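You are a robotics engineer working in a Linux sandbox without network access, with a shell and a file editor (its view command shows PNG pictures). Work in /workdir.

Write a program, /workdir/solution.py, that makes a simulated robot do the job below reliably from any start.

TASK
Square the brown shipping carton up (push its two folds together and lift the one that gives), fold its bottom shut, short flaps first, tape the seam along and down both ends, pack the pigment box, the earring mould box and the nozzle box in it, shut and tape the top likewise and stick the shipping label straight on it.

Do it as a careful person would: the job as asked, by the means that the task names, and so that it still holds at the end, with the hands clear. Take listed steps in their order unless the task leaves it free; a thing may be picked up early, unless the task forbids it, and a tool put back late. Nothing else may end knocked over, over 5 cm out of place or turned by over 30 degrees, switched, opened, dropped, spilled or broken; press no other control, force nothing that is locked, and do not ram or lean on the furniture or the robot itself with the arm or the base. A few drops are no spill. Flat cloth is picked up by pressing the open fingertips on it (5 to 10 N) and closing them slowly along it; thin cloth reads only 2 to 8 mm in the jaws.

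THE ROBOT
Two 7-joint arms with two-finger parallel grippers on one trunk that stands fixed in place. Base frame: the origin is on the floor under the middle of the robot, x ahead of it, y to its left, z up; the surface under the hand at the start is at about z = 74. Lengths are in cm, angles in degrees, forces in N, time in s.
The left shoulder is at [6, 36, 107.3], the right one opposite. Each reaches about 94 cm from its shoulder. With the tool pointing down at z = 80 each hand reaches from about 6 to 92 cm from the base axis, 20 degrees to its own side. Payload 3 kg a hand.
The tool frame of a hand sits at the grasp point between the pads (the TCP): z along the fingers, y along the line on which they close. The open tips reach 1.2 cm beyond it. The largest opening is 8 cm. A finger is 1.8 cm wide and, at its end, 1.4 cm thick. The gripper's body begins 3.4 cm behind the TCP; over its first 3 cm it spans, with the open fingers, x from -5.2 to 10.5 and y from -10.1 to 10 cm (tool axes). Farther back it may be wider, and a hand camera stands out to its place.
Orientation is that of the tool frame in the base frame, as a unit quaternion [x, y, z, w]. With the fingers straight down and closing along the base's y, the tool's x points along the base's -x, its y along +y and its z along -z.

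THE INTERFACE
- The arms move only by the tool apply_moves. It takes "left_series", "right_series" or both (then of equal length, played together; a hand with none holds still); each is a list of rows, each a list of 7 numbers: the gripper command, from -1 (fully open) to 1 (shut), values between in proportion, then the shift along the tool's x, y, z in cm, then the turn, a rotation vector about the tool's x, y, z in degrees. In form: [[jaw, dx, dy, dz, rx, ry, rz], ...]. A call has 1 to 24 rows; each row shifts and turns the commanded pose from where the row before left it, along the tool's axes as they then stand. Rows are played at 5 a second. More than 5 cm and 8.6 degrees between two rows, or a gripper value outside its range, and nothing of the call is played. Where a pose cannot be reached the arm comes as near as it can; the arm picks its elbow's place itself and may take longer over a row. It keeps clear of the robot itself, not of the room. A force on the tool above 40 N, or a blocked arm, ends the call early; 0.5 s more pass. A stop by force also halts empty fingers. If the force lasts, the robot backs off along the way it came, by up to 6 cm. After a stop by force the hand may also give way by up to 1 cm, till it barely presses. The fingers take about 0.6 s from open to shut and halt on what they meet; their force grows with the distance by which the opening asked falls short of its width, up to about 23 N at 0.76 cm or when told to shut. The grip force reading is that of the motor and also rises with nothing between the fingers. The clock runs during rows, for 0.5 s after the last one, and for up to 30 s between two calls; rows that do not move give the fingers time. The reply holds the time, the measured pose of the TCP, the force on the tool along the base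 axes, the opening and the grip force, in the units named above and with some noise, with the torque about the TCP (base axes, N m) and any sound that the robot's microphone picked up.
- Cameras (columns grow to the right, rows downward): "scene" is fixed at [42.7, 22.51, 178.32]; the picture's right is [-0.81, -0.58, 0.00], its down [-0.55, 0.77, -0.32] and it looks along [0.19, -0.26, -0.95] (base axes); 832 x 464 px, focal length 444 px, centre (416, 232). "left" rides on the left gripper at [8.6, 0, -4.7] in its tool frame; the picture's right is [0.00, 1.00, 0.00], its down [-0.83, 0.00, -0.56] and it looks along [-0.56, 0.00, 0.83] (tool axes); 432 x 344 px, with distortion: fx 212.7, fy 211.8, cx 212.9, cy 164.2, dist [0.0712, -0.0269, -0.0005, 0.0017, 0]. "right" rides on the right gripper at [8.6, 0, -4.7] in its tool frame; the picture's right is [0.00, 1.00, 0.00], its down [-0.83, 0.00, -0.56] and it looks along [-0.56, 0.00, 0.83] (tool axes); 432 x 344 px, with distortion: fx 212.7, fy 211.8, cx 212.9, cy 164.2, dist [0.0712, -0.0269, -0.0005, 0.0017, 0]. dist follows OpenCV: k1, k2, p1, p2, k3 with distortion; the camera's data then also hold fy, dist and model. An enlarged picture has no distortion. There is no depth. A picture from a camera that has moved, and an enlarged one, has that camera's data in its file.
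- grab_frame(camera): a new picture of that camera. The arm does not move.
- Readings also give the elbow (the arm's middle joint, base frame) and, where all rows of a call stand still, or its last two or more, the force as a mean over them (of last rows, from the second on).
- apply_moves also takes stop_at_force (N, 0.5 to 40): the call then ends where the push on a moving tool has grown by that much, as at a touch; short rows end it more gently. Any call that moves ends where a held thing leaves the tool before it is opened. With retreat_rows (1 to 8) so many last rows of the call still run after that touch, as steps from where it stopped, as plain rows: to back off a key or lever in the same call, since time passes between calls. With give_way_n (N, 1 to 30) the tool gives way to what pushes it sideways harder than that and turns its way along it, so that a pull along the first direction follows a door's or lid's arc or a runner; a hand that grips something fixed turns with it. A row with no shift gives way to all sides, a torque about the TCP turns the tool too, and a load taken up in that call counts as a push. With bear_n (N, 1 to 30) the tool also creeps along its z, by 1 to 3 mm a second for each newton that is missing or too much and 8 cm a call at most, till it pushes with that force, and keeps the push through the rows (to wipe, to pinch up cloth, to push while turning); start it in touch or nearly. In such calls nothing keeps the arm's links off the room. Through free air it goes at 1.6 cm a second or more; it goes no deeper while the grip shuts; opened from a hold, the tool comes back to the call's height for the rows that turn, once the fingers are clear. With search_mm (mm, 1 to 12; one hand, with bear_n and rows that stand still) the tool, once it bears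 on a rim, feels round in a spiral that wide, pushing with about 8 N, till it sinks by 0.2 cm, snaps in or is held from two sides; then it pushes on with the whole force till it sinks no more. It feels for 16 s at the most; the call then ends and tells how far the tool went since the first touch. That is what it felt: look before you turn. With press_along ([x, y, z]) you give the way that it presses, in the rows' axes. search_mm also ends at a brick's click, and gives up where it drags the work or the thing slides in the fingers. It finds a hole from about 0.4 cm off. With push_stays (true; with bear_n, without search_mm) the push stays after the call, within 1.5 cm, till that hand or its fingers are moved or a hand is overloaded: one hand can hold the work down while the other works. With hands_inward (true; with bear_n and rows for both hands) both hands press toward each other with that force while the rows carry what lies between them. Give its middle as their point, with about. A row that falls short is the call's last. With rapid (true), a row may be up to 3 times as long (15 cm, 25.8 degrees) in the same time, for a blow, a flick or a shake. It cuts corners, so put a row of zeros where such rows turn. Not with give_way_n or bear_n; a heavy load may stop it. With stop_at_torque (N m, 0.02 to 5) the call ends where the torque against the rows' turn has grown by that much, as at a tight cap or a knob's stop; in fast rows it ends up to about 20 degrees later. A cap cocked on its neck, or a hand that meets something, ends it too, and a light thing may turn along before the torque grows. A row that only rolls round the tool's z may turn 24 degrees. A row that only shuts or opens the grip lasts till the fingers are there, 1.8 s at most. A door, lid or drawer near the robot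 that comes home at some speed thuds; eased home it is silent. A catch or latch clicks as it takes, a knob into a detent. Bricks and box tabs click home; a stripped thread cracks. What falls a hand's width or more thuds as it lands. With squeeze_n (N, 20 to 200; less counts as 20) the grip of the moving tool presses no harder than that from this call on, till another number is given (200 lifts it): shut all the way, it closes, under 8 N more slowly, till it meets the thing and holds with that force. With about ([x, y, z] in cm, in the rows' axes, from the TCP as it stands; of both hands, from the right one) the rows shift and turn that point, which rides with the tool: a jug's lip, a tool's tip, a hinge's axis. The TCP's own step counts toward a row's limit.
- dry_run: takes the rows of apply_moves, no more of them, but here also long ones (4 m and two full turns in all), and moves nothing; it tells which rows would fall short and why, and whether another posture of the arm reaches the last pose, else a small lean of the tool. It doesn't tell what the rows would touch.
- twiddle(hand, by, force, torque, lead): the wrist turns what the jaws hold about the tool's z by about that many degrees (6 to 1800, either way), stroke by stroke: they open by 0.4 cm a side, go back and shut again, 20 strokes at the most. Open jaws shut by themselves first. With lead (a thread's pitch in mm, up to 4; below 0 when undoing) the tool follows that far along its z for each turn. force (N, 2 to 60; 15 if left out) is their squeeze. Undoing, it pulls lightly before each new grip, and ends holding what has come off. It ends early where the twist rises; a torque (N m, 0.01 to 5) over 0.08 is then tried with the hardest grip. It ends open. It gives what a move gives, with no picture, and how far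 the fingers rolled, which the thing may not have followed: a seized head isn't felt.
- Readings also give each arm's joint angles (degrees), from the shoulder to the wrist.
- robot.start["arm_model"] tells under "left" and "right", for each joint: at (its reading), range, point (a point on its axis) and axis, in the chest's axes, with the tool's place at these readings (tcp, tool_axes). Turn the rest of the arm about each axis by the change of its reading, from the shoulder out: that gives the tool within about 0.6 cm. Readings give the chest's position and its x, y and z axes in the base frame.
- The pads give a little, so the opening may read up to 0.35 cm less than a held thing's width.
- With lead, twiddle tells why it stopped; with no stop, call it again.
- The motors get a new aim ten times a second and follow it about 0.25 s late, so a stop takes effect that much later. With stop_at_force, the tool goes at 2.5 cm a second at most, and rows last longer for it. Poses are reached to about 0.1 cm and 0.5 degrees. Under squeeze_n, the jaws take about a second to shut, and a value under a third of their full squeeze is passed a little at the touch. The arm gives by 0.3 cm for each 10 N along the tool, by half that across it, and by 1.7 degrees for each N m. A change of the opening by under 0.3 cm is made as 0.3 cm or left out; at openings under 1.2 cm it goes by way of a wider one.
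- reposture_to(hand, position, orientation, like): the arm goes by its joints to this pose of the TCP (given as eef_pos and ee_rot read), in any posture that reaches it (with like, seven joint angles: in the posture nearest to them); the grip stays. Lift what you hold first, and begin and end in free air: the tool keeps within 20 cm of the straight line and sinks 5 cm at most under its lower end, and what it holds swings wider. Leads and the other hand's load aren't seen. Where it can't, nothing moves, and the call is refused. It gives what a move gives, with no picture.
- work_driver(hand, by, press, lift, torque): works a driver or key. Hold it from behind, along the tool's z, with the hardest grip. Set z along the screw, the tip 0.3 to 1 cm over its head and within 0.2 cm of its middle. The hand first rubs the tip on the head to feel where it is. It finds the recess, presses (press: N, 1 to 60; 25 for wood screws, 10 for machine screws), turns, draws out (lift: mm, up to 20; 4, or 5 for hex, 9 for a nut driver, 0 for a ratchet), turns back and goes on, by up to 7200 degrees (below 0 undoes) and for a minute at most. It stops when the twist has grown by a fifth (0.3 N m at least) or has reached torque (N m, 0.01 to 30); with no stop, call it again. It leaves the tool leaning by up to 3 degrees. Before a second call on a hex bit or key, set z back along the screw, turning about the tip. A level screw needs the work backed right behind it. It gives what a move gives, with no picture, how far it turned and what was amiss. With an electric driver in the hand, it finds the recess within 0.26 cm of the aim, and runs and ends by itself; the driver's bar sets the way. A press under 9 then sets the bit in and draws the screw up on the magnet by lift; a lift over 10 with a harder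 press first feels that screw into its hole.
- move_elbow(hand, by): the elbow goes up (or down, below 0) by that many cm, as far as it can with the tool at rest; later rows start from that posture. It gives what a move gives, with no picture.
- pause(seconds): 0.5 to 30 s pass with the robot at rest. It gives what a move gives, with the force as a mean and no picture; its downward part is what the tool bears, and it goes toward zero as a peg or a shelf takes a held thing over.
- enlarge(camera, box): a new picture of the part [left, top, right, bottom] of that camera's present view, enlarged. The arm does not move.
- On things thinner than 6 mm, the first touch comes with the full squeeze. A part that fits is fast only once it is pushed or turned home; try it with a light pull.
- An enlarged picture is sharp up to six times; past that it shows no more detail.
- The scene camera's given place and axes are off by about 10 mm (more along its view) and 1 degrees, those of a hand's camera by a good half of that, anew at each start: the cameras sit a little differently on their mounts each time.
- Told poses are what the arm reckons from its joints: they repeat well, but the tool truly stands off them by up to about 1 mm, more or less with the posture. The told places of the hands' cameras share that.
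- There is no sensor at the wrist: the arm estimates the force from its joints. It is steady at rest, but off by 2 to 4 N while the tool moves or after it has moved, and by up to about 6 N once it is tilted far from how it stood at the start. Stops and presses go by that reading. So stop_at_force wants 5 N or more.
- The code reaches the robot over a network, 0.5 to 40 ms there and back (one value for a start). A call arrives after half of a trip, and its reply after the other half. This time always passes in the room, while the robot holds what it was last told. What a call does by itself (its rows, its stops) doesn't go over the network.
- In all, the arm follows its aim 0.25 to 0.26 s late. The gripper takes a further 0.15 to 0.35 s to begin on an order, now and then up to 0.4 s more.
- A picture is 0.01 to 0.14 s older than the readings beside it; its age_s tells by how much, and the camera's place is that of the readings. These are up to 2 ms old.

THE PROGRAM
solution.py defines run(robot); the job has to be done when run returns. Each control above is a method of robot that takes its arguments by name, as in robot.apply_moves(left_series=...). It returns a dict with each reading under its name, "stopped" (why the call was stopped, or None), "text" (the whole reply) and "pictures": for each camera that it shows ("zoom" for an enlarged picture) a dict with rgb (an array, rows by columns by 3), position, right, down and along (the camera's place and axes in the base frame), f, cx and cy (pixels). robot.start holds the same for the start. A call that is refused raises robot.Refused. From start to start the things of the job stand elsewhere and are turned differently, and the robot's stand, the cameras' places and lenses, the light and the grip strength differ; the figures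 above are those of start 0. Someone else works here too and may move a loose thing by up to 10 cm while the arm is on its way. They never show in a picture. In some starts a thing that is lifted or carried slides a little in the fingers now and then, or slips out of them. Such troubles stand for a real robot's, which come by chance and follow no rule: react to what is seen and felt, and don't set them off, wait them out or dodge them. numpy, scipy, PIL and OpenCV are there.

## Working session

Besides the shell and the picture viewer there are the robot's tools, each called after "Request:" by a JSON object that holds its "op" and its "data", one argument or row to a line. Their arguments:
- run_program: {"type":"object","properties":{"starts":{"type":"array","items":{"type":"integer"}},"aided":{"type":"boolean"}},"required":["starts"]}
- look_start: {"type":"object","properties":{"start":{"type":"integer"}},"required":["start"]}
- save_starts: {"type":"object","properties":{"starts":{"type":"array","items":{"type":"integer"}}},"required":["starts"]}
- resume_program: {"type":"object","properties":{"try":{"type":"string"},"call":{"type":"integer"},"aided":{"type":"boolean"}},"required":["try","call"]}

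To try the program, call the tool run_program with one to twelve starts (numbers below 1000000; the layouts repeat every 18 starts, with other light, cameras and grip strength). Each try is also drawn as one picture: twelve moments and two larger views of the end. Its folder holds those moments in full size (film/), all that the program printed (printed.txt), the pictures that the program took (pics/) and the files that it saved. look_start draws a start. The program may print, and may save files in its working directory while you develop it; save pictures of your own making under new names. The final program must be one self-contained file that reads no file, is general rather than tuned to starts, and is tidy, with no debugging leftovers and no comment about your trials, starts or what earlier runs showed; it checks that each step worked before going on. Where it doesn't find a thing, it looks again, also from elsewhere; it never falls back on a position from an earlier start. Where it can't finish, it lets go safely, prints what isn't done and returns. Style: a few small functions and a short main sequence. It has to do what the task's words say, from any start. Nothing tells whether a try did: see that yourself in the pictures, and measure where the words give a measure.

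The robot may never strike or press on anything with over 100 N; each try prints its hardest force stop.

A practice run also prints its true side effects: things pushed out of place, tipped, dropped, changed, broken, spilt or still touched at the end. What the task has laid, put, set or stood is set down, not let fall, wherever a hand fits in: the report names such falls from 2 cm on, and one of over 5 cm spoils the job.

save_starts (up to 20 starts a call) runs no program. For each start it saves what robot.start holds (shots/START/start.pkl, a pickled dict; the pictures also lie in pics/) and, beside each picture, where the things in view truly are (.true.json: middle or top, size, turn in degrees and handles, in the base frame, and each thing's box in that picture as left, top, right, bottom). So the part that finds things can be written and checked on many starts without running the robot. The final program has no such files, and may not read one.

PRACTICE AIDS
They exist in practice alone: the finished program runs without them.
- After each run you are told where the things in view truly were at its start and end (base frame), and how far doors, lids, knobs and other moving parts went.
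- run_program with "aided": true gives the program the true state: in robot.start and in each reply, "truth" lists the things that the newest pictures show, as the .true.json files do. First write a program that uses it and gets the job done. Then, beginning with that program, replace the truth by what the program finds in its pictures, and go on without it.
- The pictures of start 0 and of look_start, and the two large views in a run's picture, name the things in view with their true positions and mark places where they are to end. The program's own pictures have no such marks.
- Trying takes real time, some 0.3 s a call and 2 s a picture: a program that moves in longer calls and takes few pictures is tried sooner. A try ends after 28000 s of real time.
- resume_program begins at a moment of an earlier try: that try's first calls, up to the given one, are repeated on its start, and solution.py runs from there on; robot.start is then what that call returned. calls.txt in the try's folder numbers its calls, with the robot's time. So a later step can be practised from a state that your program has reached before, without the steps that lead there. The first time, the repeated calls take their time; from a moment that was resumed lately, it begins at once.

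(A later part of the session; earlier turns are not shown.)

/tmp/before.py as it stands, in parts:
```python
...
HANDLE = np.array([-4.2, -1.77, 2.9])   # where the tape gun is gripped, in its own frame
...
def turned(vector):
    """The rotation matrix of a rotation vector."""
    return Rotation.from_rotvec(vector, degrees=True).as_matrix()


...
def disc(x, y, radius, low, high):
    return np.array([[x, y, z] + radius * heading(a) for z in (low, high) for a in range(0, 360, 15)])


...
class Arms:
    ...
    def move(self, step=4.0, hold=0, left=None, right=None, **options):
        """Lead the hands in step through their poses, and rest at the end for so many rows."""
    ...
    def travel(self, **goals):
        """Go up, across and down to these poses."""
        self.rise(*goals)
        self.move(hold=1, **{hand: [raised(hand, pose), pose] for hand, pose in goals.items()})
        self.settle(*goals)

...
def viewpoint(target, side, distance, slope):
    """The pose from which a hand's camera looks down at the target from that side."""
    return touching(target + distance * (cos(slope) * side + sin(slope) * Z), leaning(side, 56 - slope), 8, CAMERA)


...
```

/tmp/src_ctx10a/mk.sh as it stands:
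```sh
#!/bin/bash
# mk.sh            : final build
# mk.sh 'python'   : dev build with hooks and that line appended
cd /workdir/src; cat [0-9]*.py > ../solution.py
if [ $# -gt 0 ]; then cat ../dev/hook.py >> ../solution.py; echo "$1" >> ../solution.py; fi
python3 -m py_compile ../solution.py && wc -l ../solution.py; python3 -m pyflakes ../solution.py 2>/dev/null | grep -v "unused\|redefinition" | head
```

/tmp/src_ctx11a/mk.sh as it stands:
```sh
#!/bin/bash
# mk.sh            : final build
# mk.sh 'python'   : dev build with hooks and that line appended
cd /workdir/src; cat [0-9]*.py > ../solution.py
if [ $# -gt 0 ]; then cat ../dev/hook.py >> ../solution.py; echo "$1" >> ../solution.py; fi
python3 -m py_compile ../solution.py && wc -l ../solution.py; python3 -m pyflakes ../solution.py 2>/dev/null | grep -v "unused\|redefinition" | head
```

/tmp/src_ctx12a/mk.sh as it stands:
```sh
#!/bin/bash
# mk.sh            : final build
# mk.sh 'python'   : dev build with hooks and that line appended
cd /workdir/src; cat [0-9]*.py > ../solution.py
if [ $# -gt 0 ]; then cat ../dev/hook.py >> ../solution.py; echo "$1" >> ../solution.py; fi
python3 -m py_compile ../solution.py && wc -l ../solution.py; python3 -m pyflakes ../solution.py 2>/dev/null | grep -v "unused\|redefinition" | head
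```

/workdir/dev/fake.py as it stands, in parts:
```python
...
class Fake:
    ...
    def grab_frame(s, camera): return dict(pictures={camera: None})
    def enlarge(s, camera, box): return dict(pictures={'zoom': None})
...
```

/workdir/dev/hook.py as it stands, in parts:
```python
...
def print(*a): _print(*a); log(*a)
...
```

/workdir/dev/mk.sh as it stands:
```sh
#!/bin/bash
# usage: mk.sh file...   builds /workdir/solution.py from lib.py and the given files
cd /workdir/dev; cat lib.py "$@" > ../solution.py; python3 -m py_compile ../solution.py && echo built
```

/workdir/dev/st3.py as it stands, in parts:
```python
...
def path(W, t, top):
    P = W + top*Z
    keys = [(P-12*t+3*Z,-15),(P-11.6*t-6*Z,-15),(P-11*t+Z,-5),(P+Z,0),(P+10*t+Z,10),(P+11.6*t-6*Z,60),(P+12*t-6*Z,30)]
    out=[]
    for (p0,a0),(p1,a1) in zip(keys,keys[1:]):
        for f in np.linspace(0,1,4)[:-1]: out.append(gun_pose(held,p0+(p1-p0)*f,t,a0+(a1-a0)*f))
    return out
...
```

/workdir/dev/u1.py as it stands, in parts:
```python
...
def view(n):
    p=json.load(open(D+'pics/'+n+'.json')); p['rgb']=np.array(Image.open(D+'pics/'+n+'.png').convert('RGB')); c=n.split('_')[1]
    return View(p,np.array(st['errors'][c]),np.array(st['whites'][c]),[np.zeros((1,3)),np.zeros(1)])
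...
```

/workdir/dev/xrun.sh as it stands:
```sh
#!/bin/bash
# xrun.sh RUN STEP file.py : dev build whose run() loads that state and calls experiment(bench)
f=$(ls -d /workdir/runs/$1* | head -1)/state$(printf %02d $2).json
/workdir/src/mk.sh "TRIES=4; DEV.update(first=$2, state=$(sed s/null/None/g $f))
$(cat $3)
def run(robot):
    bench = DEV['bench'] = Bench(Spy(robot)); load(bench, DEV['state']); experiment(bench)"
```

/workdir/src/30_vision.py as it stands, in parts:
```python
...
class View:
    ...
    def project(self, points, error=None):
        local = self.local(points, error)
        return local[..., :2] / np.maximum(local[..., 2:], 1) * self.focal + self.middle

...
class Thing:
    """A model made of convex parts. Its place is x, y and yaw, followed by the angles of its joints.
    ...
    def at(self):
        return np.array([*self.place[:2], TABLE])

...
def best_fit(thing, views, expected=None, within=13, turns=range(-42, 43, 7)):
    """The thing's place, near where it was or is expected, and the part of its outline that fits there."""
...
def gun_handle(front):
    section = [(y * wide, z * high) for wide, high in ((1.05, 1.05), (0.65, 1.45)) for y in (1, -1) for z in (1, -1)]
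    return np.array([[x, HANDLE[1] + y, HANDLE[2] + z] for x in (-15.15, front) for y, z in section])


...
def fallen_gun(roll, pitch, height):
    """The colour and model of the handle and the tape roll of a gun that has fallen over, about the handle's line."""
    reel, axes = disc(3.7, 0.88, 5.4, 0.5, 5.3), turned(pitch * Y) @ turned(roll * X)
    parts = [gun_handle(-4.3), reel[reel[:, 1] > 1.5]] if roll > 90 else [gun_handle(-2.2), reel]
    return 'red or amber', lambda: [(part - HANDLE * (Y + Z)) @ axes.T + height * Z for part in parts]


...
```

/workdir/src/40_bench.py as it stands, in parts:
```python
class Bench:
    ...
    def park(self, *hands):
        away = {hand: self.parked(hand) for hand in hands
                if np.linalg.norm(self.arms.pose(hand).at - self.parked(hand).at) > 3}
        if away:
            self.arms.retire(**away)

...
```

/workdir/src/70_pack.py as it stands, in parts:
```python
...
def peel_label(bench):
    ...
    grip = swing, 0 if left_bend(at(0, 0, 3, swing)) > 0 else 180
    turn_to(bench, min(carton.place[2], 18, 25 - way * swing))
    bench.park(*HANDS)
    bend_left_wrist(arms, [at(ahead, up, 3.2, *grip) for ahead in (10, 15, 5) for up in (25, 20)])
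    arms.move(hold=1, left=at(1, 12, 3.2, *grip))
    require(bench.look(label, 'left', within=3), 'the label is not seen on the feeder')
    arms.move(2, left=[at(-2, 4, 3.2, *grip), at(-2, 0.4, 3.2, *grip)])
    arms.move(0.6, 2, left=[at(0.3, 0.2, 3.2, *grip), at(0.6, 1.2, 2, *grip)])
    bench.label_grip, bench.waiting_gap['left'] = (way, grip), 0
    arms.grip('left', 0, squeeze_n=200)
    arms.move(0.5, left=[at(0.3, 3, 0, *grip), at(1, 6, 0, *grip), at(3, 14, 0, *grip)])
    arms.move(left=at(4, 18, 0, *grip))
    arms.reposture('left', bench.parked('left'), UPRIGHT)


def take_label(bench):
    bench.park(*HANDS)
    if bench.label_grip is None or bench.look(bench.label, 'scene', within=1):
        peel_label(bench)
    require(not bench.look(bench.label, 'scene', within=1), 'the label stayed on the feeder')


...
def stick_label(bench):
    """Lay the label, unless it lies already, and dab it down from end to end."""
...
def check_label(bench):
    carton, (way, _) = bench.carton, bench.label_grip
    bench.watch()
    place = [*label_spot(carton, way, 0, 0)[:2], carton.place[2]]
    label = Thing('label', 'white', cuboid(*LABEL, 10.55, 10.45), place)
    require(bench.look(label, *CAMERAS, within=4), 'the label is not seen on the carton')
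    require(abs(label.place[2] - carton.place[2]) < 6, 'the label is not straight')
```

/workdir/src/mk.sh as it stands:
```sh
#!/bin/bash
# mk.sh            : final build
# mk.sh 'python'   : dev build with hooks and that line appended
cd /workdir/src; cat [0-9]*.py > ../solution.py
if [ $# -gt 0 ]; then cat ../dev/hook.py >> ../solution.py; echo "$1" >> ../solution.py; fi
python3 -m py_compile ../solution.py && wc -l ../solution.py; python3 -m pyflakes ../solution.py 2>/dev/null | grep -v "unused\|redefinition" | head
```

View /tmp/a.png

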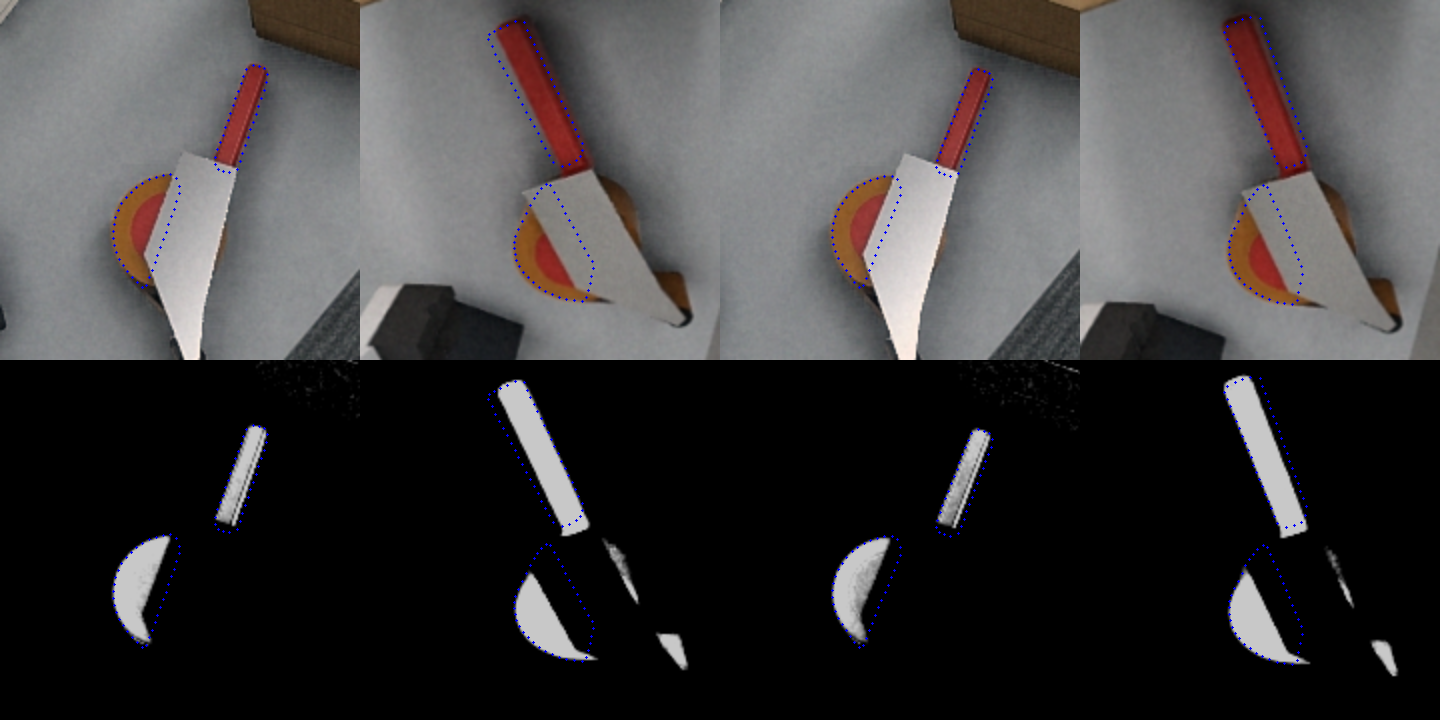

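```bash
cd /workdir && python3 - <<'E'
s=open('dev/u1.py').read(); s=s[:s.index('ims=[]')]+'''
V=[view(n) for n in '365_scene 367_right 387_scene 389_right 413_scene 415_right 435_scene 437_right 457_scene 459_right'.split()]
def model(roll,pitch,height,k,front):
    reel, axes = disc(3.7, 0.88, 5.4, 0.5, 5.3), turned(pitch * Y) @ turned(roll * X)
    parts=[gun_handle(front), reel[reel[:,1]>1.5+k*reel[:,2]]]
    return 'red or amber', lambda: [(part - HANDLE * (Y + Z)) @ axes.T + height * Z for part in parts]
for a in [(183,-4.5,2.6,0,-4.3),(183,-4.5,2.6,.5,-4.3),(180,-4.5,2.5,.5,-4.3),(178,-4.5,2.5,.5,-4.3),(178,-4.5,2.5,.7,-4.3),(178,-4.5,2.5,.85,-4.3),(178,-4.5,2.5,1,-4.3),(178,-4.5,2.3,.7,-4.3),(175,-4,2.2,.7,-4.3)]:
    q=np.array([best_fit(Thing('',*model(*a),[55,10,115]),[v])[1] for v in V]); print(a,q,'%.2f'%q.mean())
'''
open('dev/u2.py','w').write(s)
E
python3 dev/u2.py; grep -l "turn_gun_up" runs/*/joints.txt
```

```text
(183, -4.5, 2.6, 0, -4.3) [0.6  0.73 0.66 0.73 0.64 0.47 0.53 0.46 0.63 0.49] 0.59
(183, -4.5, 2.6, 0.5, -4.3) [0.78 0.89 0.76 0.87 0.79 0.5  0.6  0.61 0.73 0.59] 0.71
(180, -4.5, 2.5, 0.5, -4.3) [0.75 0.83 0.76 0.86 0.73 0.55 0.73 0.62 0.73 0.6 ] 0.72
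(178, -4.5, 2.5, 0.5, -4.3) [0.72 0.85 0.75 0.81 0.72 0.54 0.73 0.59 0.7  0.67] 0.71
(178, -4.5, 2.5, 0.7, -4.3) [0.7  0.86 0.73 0.82 0.72 0.56 0.7  0.61 0.7  0.72] 0.71
(178, -4.5, 2.5, 0.85, -4.3) [0.7  0.87 0.73 0.84 0.72 0.54 0.7  0.56 0.7  0.62] 0.70
(178, -4.5, 2.5, 1, -4.3) [0.7  0.89 0.73 0.87 0.72 0.54 0.7  0.56 0.7  0.62] 0.70
(178, -4.5, 2.3, 0.7, -4.3) [0.72 0.84 0.73 0.82 0.72 0.56 0.7  0.56 0.7  0.74] 0.71
(175, -4, 2.2, 0.7, -4.3) [0.69 0.81 0.68 0.76 0.7  0.54 0.71 0.76 0.7  0.72] 0.71
runs/099_start1/joints.txt
runs/100_start17/joints.txt
runs/104_start11/joints.txt
runs/104_start8/joints.txt
runs/106_start16/joints.txt
runs/110_start11/joints.txt
runs/111_start6/joints.txt
runs/133_start407/joints.txt
```

```bash
cd /workdir && python3 - <<'E'
import sys; sys.path.insert(0,'dev'); from ed import sub
sub('30', '''    parts = [gun_handle(-4.3), reel[reel[:, 1] > 1.5]] if roll > 90 else [gun_handle(-2.2), reel]
''','''    beside_plate = reel[reel[:, 1] > 1.5 + reel[:, 2] / 2]
    parts = [gun_handle(-4.3), beside_plate] if roll > 90 else [gun_handle(-2.2), reel]
''')
sub('30', "fallen_gun(183, -4.5, 2.6)", "fallen_gun(180, -4.5, 2.5)")
E
cat > dev/e26.py <<'E'
def experiment(bench):
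    arms = bench.arms; ims = []; old = arms.grip
    def shot():
        r = bench.robot.grab_frame(camera='right'); v = bench.view('right', bench.label, []); c = v.project(bench.label.at + 7.5 * Z - 2 * bench.label.axes[0])
        z = bench.robot.enlarge(camera='right', box=[int(c[0] - 45), int(c[1] - 36), int(c[0] + 45), int(c[1] + 36)])['pictures']['zoom']['rgb']
        ims.append(cv2.resize(z, (450, 360))[..., ::-1])
    def grip(hand, gap, **k):
        arms.travel(right=viewpoint(bench.label.at + 7.5 * Z, -bench.label.axes[1], 32, 22))
        shot()
        for g in (1.3, .6, 0):
            try: old(hand, g, **k)
            except Trouble as t: print(t)
            print(g, arms.readings['left_ft_force'], arms.readings['left_finger_gap']); shot()
        cv2.imwrite('seq.jpg', np.vstack([np.hstack(ims[:2]), np.hstack(ims[2:])])); raise KeyError
    arms.grip = grip
    try: take_label(bench)
    except KeyError: pass
E
dev/xrun.sh 133_start410 21 dev/e26.py
```

```text
1687 ../solution.py
```

Request:
{"op": "resume_program", "data": {
  "try": "133_start410",
  "call": 506,
  "aided": true
}}

```text
start 410: the program crashed; ended at 860 s after 8 calls; force stops 0; side effects: po label is still touched; pigment box was let fall 3 cm into its place; picture: runs/143_start410/film.png
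truly, at the start (base frame, cm): brown shipping carton middle [63.2, -21.3, 74.2], turned -108.0 degrees; pigment box middle [82.6, -34.3, 75.7], turned 45.0 degrees; brown shipping carton inside top [58.9, -19.9, 81.3], turned -108.0 degrees; earring mould box middle [77.8, -49.0, 75.5], turned 125.0 degrees; nozzle box middle [86.5, -12.1, 75.4], turned -35.0 degrees; shipping label middle [71.4, 24.3, 81.5], turned -67.0 degrees; brown shipping carton back bottom flap middle [50.7, -32.0, 75.1], turned to 0.0 degrees (shut 90.0, open 0.0); brown shipping carton back wall middle [58.9, -34.6, 75.1], turned to 178.0 degrees (shut 90.0, open 0.0); brown shipping carton back top flap middle [67.2, -37.3, 75.1], turned to 0.0 degrees (shut 90.0, open 0.0); red tape gun middle [69.0, 6.6, 76.9], turned 11.0 degrees; brown shipping carton front bottom flap middle [55.0, -18.7, 74.2], turned to 0.0 degrees (shut 90.0, open 0.0); brown shipping carton left bottom flap middle [56.2, -15.9, 74.8], turned to 0.0 degrees (shut 90.0, open 0.0); brown shipping carton left wall middle [64.1, -18.4, 74.8], turned to 2.0 degrees (shut 90.0, open 0.0); label feeder middle [74.7, 25.8, 77.7], turned -67.0 degrees; brown shipping carton front top flap middle [71.4, -23.9, 74.2], turned to 0.0 degrees (shut 90.0, open 0.0); brown shipping carton left top flap middle [72.0, -20.9, 74.8], turned to 0.0 degrees (shut 90.0, open 0.0)
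truly, at the end (base frame, cm): brown shipping carton middle [56.0, -13.2, 79.2], turned 17.0 degrees; shipping label middle [71.6, 24.4, 82.3], turned -67.0 degrees; label feeder middle [74.7, 25.8, 77.7], turned -67.0 degrees; red tape gun middle [68.4, 6.7, 76.9], turned 12.0 degrees; brown shipping carton right top flap middle [64.6, -18.2, 83.9], turned to 90.0 degrees (shut 90.0, open 0.0); brown shipping carton front top flap middle [57.0, -16.6, 84.3], turned to 90.3 degrees (shut 90.0, open 0.0); brown shipping carton back top flap middle [59.4, -23.4, 84.3], turned to 90.3 degrees (shut 90.0, open 0.0); leaflet middle [102.8, -15.6, 87.3], turned -92.0 degrees; brown shipping carton left top flap middle [51.9, -21.8, 83.9], turned to 90.0 degrees (shut 90.0, open 0.0); brown shipping carton left wall middle [48.5, -22.9, 79.2], turned to 88.5 degrees (shut 90.0, open 0.0)
truly, parts that move: brown shipping carton back bottom flap turns from 90 (shut) to 0 (open) degrees: 0 at the start, -94.4 to 90.8 on the way, 90 at the end; brown shipping carton back wall turns from 90 (shut) to 0 (open) degrees: 178 at the start, 45 to 178 on the way, 91.5 at the end; brown shipping carton back top flap turns from 90 (shut) to 0 (open) degrees: 0 at the start, -95.8 to 90.7 on the way, 90.3 at the end; brown shipping carton front bottom flap turns from 90 (shut) to 0 (open) degrees: 0 at the start, -95.2 to 90.3 on the way, 90 at the end; brown shipping carton left bottom flap turns from 90 (shut) to 0 (open) degrees: 0 at the start, 0 to 109.6 on the way, 89.7 at the end; brown shipping carton left wall turns from 90 (shut) to 0 (open) degrees: 2 at the start, 2 to 135 on the way, 88.5 at the end; brown shipping carton front top flap turns from 90 (shut) to 0 (open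) degrees: 0 at the start, -94 to 90.3 on the way, 90.3 at the end; brown shipping carton left top flap turns from 90 (shut) to 0 (open) degrees: 0 at the start, -0.1 to 108.7 on the way, 90 at the end
Traceback (most recent call last):
  File "solution.py", line 1687, in run
    bench = DEV['bench'] = Bench(Spy(robot)); load(bench, DEV['state']); experiment(bench)
                                                                         ~~~~~~~~~~^^^^^^^
  File "solution.py", line 1684, in experiment
    try: take_label(bench)
         ~~~~~~~~~~^^^^^^^
  File "solution.py", line 1447, in take_label
    peel_label(bench)
    ~~~~~~~~~~^^^^^^^
  File "solution.py", line 1438, in peel_label
    arms.grip('left', 0, squeeze_n=200)
    ~~~~~~~~~^^^^^^^^^^^^^^^^^^^^^^^^^^
  File "solution.py", line 1676, in grip
    arms.travel(right=viewpoint(bench.label.at + 7.5 * Z, -bench.label.axes[1], 32, 22))
    ~~~~~~~~~~~^^^^^^^^^^^^^^^^^^^^^^^^^^^^^^^^^^^^^^^^^^^^^^^^^^^^^^^^^^^^^^^^^^^^^^^^^
  File "solution.py", line 286, in travel
    self.move(hold=1, **{hand: [raised(hand, pose), pose] for hand, pose in goals.items()})
    ~~~~~~~~~^^^^^^^^^^^^^^^^^^^^^^^^^^^^^^^^^^^^^^^^^^^^^^^^^^^^^^^^^^^^^^^^^^^^^^^^^^^^^^
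  File "solution.py", line 255, in move
    played = self.play({hand: path[:24] for hand, path in paths.items()}, options)
  File "solution.py", line 273, in play
    require(max(misses, default=0) < 0.95, 'a hand could not get where it had to')
    ~~~~~~~^^^^^^^^^^^^^^^^^^^^^^^^^^^^^^^^^^^^^^^^^^^^^^^^^^^^^^^^^^^^^^^^^^^^^^^
  File "solution.py", line 54, in require
    raise Trouble(complaint)
<run_path>.Trouble: a hand could not get where it had to
```

```bash
cd /workdir && sed -i 's/viewpoint(bench.label.at + 7.5 \* Z, -bench.label.axes\[1\], 32, 22)/viewpoint(bench.label.at + 7.5 * Z, heading(-95), 42, 30)/; s/c\[0\] - 45/c[0] - 36/; s/c\[0\] + 45/c[0] + 36/; s/c\[1\] - 36/c[1] - 29/; s/c\[1\] + 36/c[1] + 29/' dev/e26.py; dev/xrun.sh 133_start410 21 dev/e26.py
```

```text
1687 ../solution.py
```

Request:
{"op": "resume_program", "data": {
  "try": "133_start410",
  "call": 506,
  "aided": true
}}

```text
start 410: the program ran to its end; ended at 862 s after 22 calls; force stops 0; side effects: po label is still touched; pigment box was let fall 3 cm into its place; picture: runs/144_start410/film.png
truly, at the start (base frame, cm): brown shipping carton middle [63.2, -21.3, 74.2], turned -108.0 degrees; pigment box middle [82.6, -34.3, 75.7], turned 45.0 degrees; brown shipping carton inside top [58.9, -19.9, 81.3], turned -108.0 degrees; earring mould box middle [77.8, -49.0, 75.5], turned 125.0 degrees; nozzle box middle [86.5, -12.1, 75.4], turned -35.0 degrees; shipping label middle [71.4, 24.3, 81.5], turned -67.0 degrees; brown shipping carton back bottom flap middle [50.7, -32.0, 75.1], turned to 0.0 degrees (shut 90.0, open 0.0); brown shipping carton back wall middle [58.9, -34.6, 75.1], turned to 178.0 degrees (shut 90.0, open 0.0); brown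 shipping carton back top flap middle [67.2, -37.3, 75.1], turned to 0.0 degrees (shut 90.0, open 0.0); red tape gun middle [69.0, 6.6, 76.9], turned 11.0 degrees; brown shipping carton front bottom flap middle [55.0, -18.7, 74.2], turned to 0.0 degrees (shut 90.0, open 0.0); brown shipping carton left bottom flap middle [56.2, -15.9, 74.8], turned to 0.0 degrees (shut 90.0, open 0.0); brown shipping carton left wall middle [64.1, -18.4, 74.8], turned to 2.0 degrees (shut 90.0, open 0.0); label feeder middle [74.7, 25.8, 77.7], turned -67.0 degrees; brown shipping carton front top flap middle [71.4, -23.9, 74.2], turned to 0.0 degrees (shut 90.0, open 0.0); brown shipping carton left top flap middle [72.0, -20.9, 74.8], turned to 0.0 degrees (shut 90.0, open 0.0)
truly, at the end (base frame, cm): brown shipping carton middle [56.0, -13.2, 79.2], turned 17.0 degrees; shipping label middle [71.8, 24.5, 82.7], turned -67.0 degrees; label feeder middle [74.7, 25.8, 77.7], turned -67.0 degrees; red tape gun middle [68.4, 6.7, 76.9], turned 12.0 degrees; brown shipping carton front top flap middle [57.0, -16.6, 84.3], turned to 90.3 degrees (shut 90.0, open 0.0); brown shipping carton back top flap middle [59.4, -23.4, 84.3], turned to 90.3 degrees (shut 90.0, open 0.0); brown shipping carton left top flap middle [51.9, -21.8, 83.9], turned to 90.0 degrees (shut 90.0, open 0.0); brown shipping carton left wall middle [48.5, -22.9, 79.2], turned to 88.5 degrees (shut 90.0, open 0.0); leaflet middle [102.8, -15.6, 87.3], turned -92.0 degrees
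truly, parts that move: brown shipping carton back bottom flap turns from 90 (shut) to 0 (open) degrees: 0 at the start, 0 to 0 on the way, 0 at the end; brown shipping carton back wall turns from 90 (shut) to 0 (open) degrees: 178 at the start, 91.5 to 178 on the way, 91.5 at the end; brown shipping carton back top flap turns from 90 (shut) to 0 (open) degrees: 0 at the start, 0 to 90.3 on the way, 90.3 at the end; brown shipping carton front bottom flap turns from 90 (shut) to 0 (open) degrees: 0 at the start, 0 to 0 on the way, 0 at the end; brown shipping carton left bottom flap turns from 90 (shut) to 0 (open) degrees: 0 at the start, 0 to 0 on the way, 0 at the end; brown shipping carton left wall turns from 90 (shut) to 0 (open) degrees: 2 at the start, 2 to 88.5 on the way, 88.5 at the end; brown shipping carton front top flap turns from 90 (shut) to 0 (open) degrees: 0 at the start, 0 to 90.3 on the way, 90.3 at the end; brown shipping carton left top flap turns from 90 (shut) to 0 (open) degrees: 0 at the start, 0 to 90 on the way, 90 at the end
1.3 [-0.9, 1.7, 0.3] 1.33
0.6 [-0.8, 1.6, 0.3] 0.64
0 [0.3, 1.4, 2.6] 0.03
```

View /workdir/runs/144_start410/seq.jpg

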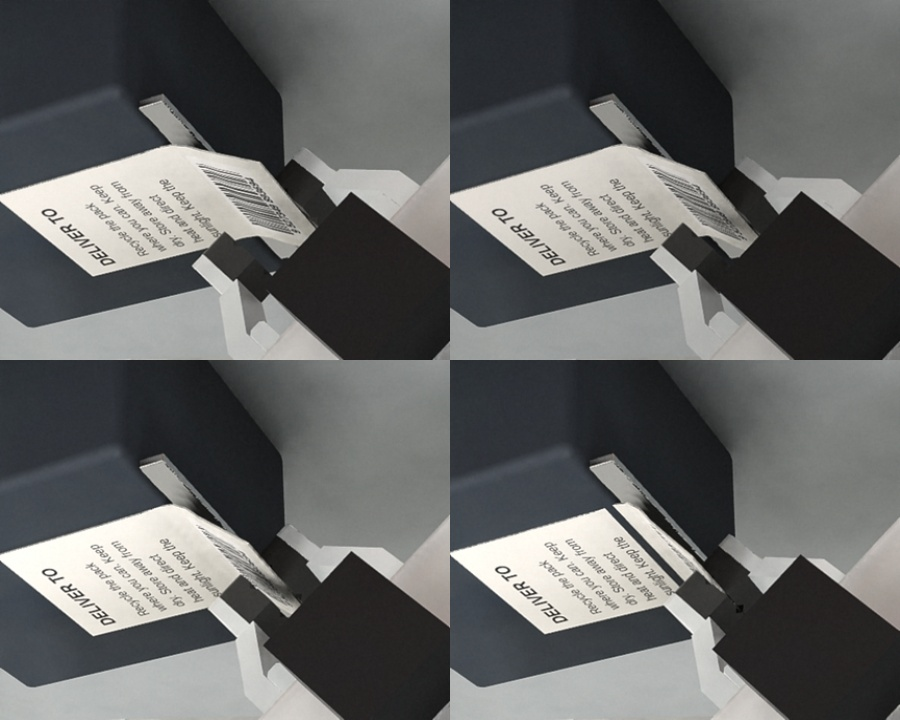

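```bash
cd /workdir && python3 - <<'E'
import sys; sys.path.insert(0,'dev'); from ed import sub
sub('70', '''    bench.label_grip, bench.waiting_gap['left'] = (way, grip), 0
''','''    arms.move(hold=3, left=at(0.25, 1.25, 0.6, *grip))
    bench.label_grip, bench.waiting_gap['left'] = (way, grip), 0
''')
s=open('dev/e26.py').read()
s=s.replace("(1.3, .6, 0)","(0,)").replace("np.vstack([np.hstack(ims[:2]), np.hstack(ims[2:])])); raise KeyError","np.hstack(ims)); bench.park('right'); arms.grip = old").replace("try: take_label(bench)","try: take_label(bench); stick_label(bench); check_label(bench)")
open('dev/e27.py','w').write(s)
E
dev/xrun.sh 133_start410 21 dev/e27.py
```

```text
1688 ../solution.py
```

Request:
{"op": "resume_program", "data": {
  "try": "133_start410",
  "call": 506,
  "aided": true
}}

```text
start 410: the program ran to its end; ended at 931 s after 53 calls; force stops 0; side effects: pigment box was let fall 3 cm into its place; picture: runs/145_start410/film.png
truly, at the start (base frame, cm): brown shipping carton middle [63.2, -21.3, 74.2], turned -108.0 degrees; pigment box middle [82.6, -34.3, 75.7], turned 45.0 degrees; brown shipping carton inside top [58.9, -19.9, 81.3], turned -108.0 degrees; earring mould box middle [77.8, -49.0, 75.5], turned 125.0 degrees; nozzle box middle [86.5, -12.1, 75.4], turned -35.0 degrees; shipping label middle [71.4, 24.3, 81.5], turned -67.0 degrees; brown shipping carton back bottom flap middle [50.7, -32.0, 75.1], turned to 0.0 degrees (shut 90.0, open 0.0); brown shipping carton back wall middle [58.9, -34.6, 75.1], turned to 178.0 degrees (shut 90.0, open 0.0); brown shipping carton back top flap middle [67.2, -37.3, 75.1], turned to 0.0 degrees (shut 90.0, open 0.0); red tape gun middle [69.0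, 6.6, 76.9], turned 11.0 degrees; brown shipping carton front bottom flap middle [55.0, -18.7, 74.2], turned to 0.0 degrees (shut 90.0, open 0.0); brown shipping carton left bottom flap middle [56.2, -15.9, 74.8], turned to 0.0 degrees (shut 90.0, open 0.0); brown shipping carton left wall middle [64.1, -18.4, 74.8], turned to 2.0 degrees (shut 90.0, open 0.0); label feeder middle [74.7, 25.8, 77.7], turned -67.0 degrees; brown shipping carton front top flap middle [71.4, -23.9, 74.2], turned to 0.0 degrees (shut 90.0, open 0.0); brown shipping carton left top flap middle [72.0, -20.9, 74.8], turned to 0.0 degrees (shut 90.0, open 0.0)
truly, at the end (base frame, cm): brown shipping carton middle [56.0, -13.2, 79.2], turned 17.0 degrees; shipping label middle [54.4, -17.3, 84.5], turned -74.0 degrees; brown shipping carton front top flap middle [57.0, -16.6, 84.3], turned to 90.3 degrees (shut 90.0, open 0.0); brown shipping carton left top flap middle [51.8, -21.8, 83.9], turned to 89.9 degrees (shut 90.0, open 0.0); brown shipping carton back top flap middle [59.4, -23.4, 84.3], turned to 90.2 degrees (shut 90.0, open 0.0); brown shipping carton back wall middle [60.4, -26.8, 79.2], turned to 91.5 degrees (shut 90.0, open 0.0); brown shipping carton left wall middle [48.5, -22.9, 79.2], turned to 88.5 degrees (shut 90.0, open 0.0); brown shipping carton right top flap middle [64.6, -18.2, 83.9], turned to 89.9 degrees (shut 90.0, open 0.0); red tape gun middle [68.4, 6.7, 76.9], turned 12.0 degrees; brown shipping carton right wall middle [68.0, -17.1, 79.2], turned to 88.5 degrees (shut 90.0, open 0.0)
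truly, parts that move: brown shipping carton back bottom flap turns from 90 (shut) to 0 (open) degrees: 0 at the start, 0 to 0 on the way, 0 at the end; brown shipping carton back wall turns from 90 (shut) to 0 (open) degrees: 178 at the start, 91.5 to 178 on the way, 91.5 at the end; brown shipping carton back top flap turns from 90 (shut) to 0 (open) degrees: 0 at the start, 0 to 90.3 on the way, 90.2 at the end; brown shipping carton front bottom flap turns from 90 (shut) to 0 (open) degrees: 0 at the start, 0 to 0 on the way, 0 at the end; brown shipping carton left bottom flap turns from 90 (shut) to 0 (open) degrees: 0 at the start, 0 to 0 on the way, 0 at the end; brown shipping carton left wall turns from 90 (shut) to 0 (open) degrees: 2 at the start, 2 to 88.5 on the way, 88.5 at the end; brown shipping carton front top flap turns from 90 (shut) to 0 (open) degrees: 0 at the start, 0 to 90.3 on the way, 90.3 at the end; brown shipping carton left top flap turns from 90 (shut) to 0 (open) degrees: 0 at the start, 0 to 90 on the way, 89.9 at the end
0 [0.8, 3.4, 5.3] 0.03
```

View /workdir/runs/145_start410/seq.jpg

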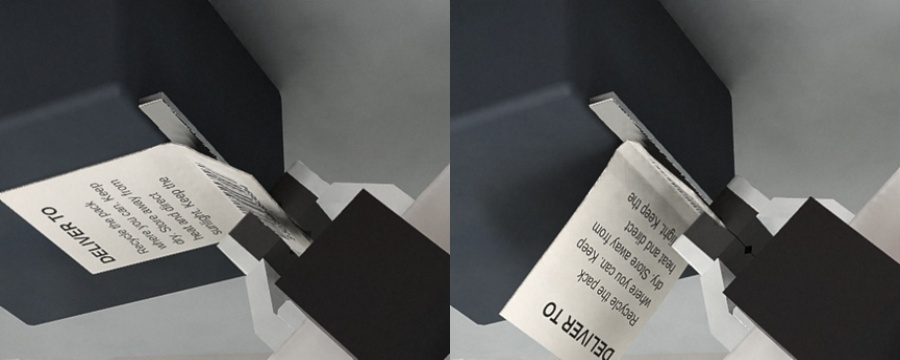

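```bash
cd /workdir && sed -i 's/at(0.25, 1.25, 0.6, \*grip)/at(0.7, 1.8, 0.6, *grip)/' src/70_pack.py && dev/xrun.sh 133_start410 21 dev/e27.py
```

```text
1688 ../solution.py
```

Request:
{"op": "resume_program", "data": {
  "try": "133_start410",
  "call": 506,
  "aided": true
}}

```text
start 410: the program ran to its end; ended at 930 s after 53 calls; force stops 0; side effects: pigment box was let fall 3 cm into its place; picture: runs/146_start410/film.png
truly, at the start (base frame, cm): brown shipping carton middle [63.2, -21.3, 74.2], turned -108.0 degrees; pigment box middle [82.6, -34.3, 75.7], turned 45.0 degrees; brown shipping carton inside top [58.9, -19.9, 81.3], turned -108.0 degrees; earring mould box middle [77.8, -49.0, 75.5], turned 125.0 degrees; nozzle box middle [86.5, -12.1, 75.4], turned -35.0 degrees; shipping label middle [71.4, 24.3, 81.5], turned -67.0 degrees; brown shipping carton back bottom flap middle [50.7, -32.0, 75.1], turned to 0.0 degrees (shut 90.0, open 0.0); brown shipping carton back wall middle [58.9, -34.6, 75.1], turned to 178.0 degrees (shut 90.0, open 0.0); brown shipping carton back top flap middle [67.2, -37.3, 75.1], turned to 0.0 degrees (shut 90.0, open 0.0); red tape gun middle [69.0, 6.6, 76.9], turned 11.0 degrees; brown shipping carton front bottom flap middle [55.0, -18.7, 74.2], turned to 0.0 degrees (shut 90.0, open 0.0); brown shipping carton left bottom flap middle [56.2, -15.9, 74.8], turned to 0.0 degrees (shut 90.0, open 0.0); brown shipping carton left wall middle [64.1, -18.4, 74.8], turned to 2.0 degrees (shut 90.0, open 0.0); label feeder middle [74.7, 25.8, 77.7], turned -67.0 degrees; brown shipping carton front top flap middle [71.4, -23.9, 74.2], turned to 0.0 degrees (shut 90.0, open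 0.0); brown shipping carton left top flap middle [72.0, -20.9, 74.8], turned to 0.0 degrees (shut 90.0, open 0.0)
truly, at the end (base frame, cm): brown shipping carton middle [55.7, -13.1, 79.2], turned 17.0 degrees; shipping label middle [54.3, -17.4, 84.5], turned -73.0 degrees; brown shipping carton front top flap middle [56.7, -16.5, 84.3], turned to 90.3 degrees (shut 90.0, open 0.0); brown shipping carton left top flap middle [51.5, -21.8, 83.9], turned to 89.9 degrees (shut 90.0, open 0.0); brown shipping carton back top flap middle [59.1, -23.4, 84.3], turned to 90.2 degrees (shut 90.0, open 0.0); brown shipping carton back wall middle [60.1, -26.8, 79.2], turned to 91.5 degrees (shut 90.0, open 0.0); brown shipping carton right top flap middle [64.3, -18.1, 83.9], turned to 89.9 degrees (shut 90.0, open 0.0); brown shipping carton left wall middle [48.1, -22.9, 79.2], turned to 88.5 degrees (shut 90.0, open 0.0); red tape gun middle [68.4, 6.7, 76.9], turned 12.0 degrees; brown shipping carton right wall middle [67.7, -17.0, 79.2], turned to 88.5 degrees (shut 90.0, open 0.0)
truly, parts that move: brown shipping carton back bottom flap turns from 90 (shut) to 0 (open) degrees: 0 at the start, 0 to 0 on the way, 0 at the end; brown shipping carton back wall turns from 90 (shut) to 0 (open) degrees: 178 at the start, 91.5 to 178 on the way, 91.5 at the end; brown shipping carton back top flap turns from 90 (shut) to 0 (open) degrees: 0 at the start, 0 to 90.3 on the way, 90.2 at the end; brown shipping carton front bottom flap turns from 90 (shut) to 0 (open) degrees: 0 at the start, 0 to 0 on the way, 0 at the end; brown shipping carton left bottom flap turns from 90 (shut) to 0 (open) degrees: 0 at the start, 0 to 0 on the way, 0 at the end; brown shipping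 carton left wall turns from 90 (shut) to 0 (open) degrees: 2 at the start, 2 to 88.5 on the way, 88.5 at the end; brown shipping carton front top flap turns from 90 (shut) to 0 (open) degrees: 0 at the start, 0 to 90.3 on the way, 90.3 at the end; brown shipping carton left top flap turns from 90 (shut) to 0 (open) degrees: 0 at the start, 0 to 90 on the way, 89.9 at the end
0 [0.6, 1.7, 0.7] 0.03
```

View /workdir/runs/146_start410/seq.jpg

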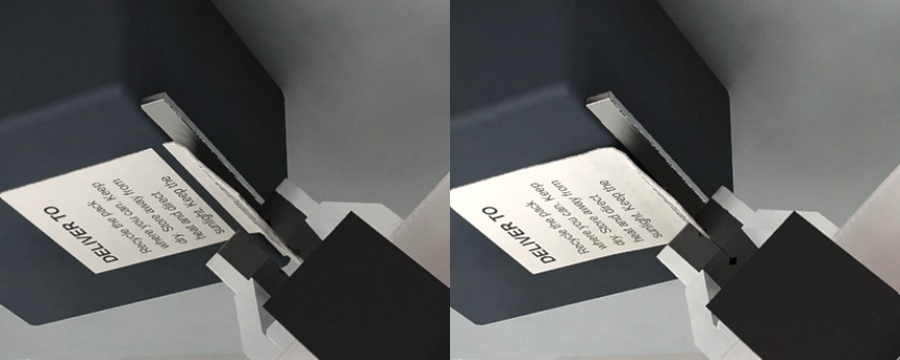

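```bash
cd /workdir && sed -i 's/at(0.7, 1.8, 0.6, \*grip)/at(0.6, 1.8, 0.6, *grip)/' src/70_pack.py && src/mk.sh "TRIES=6"
```

```text
1669 ../solution.py
```

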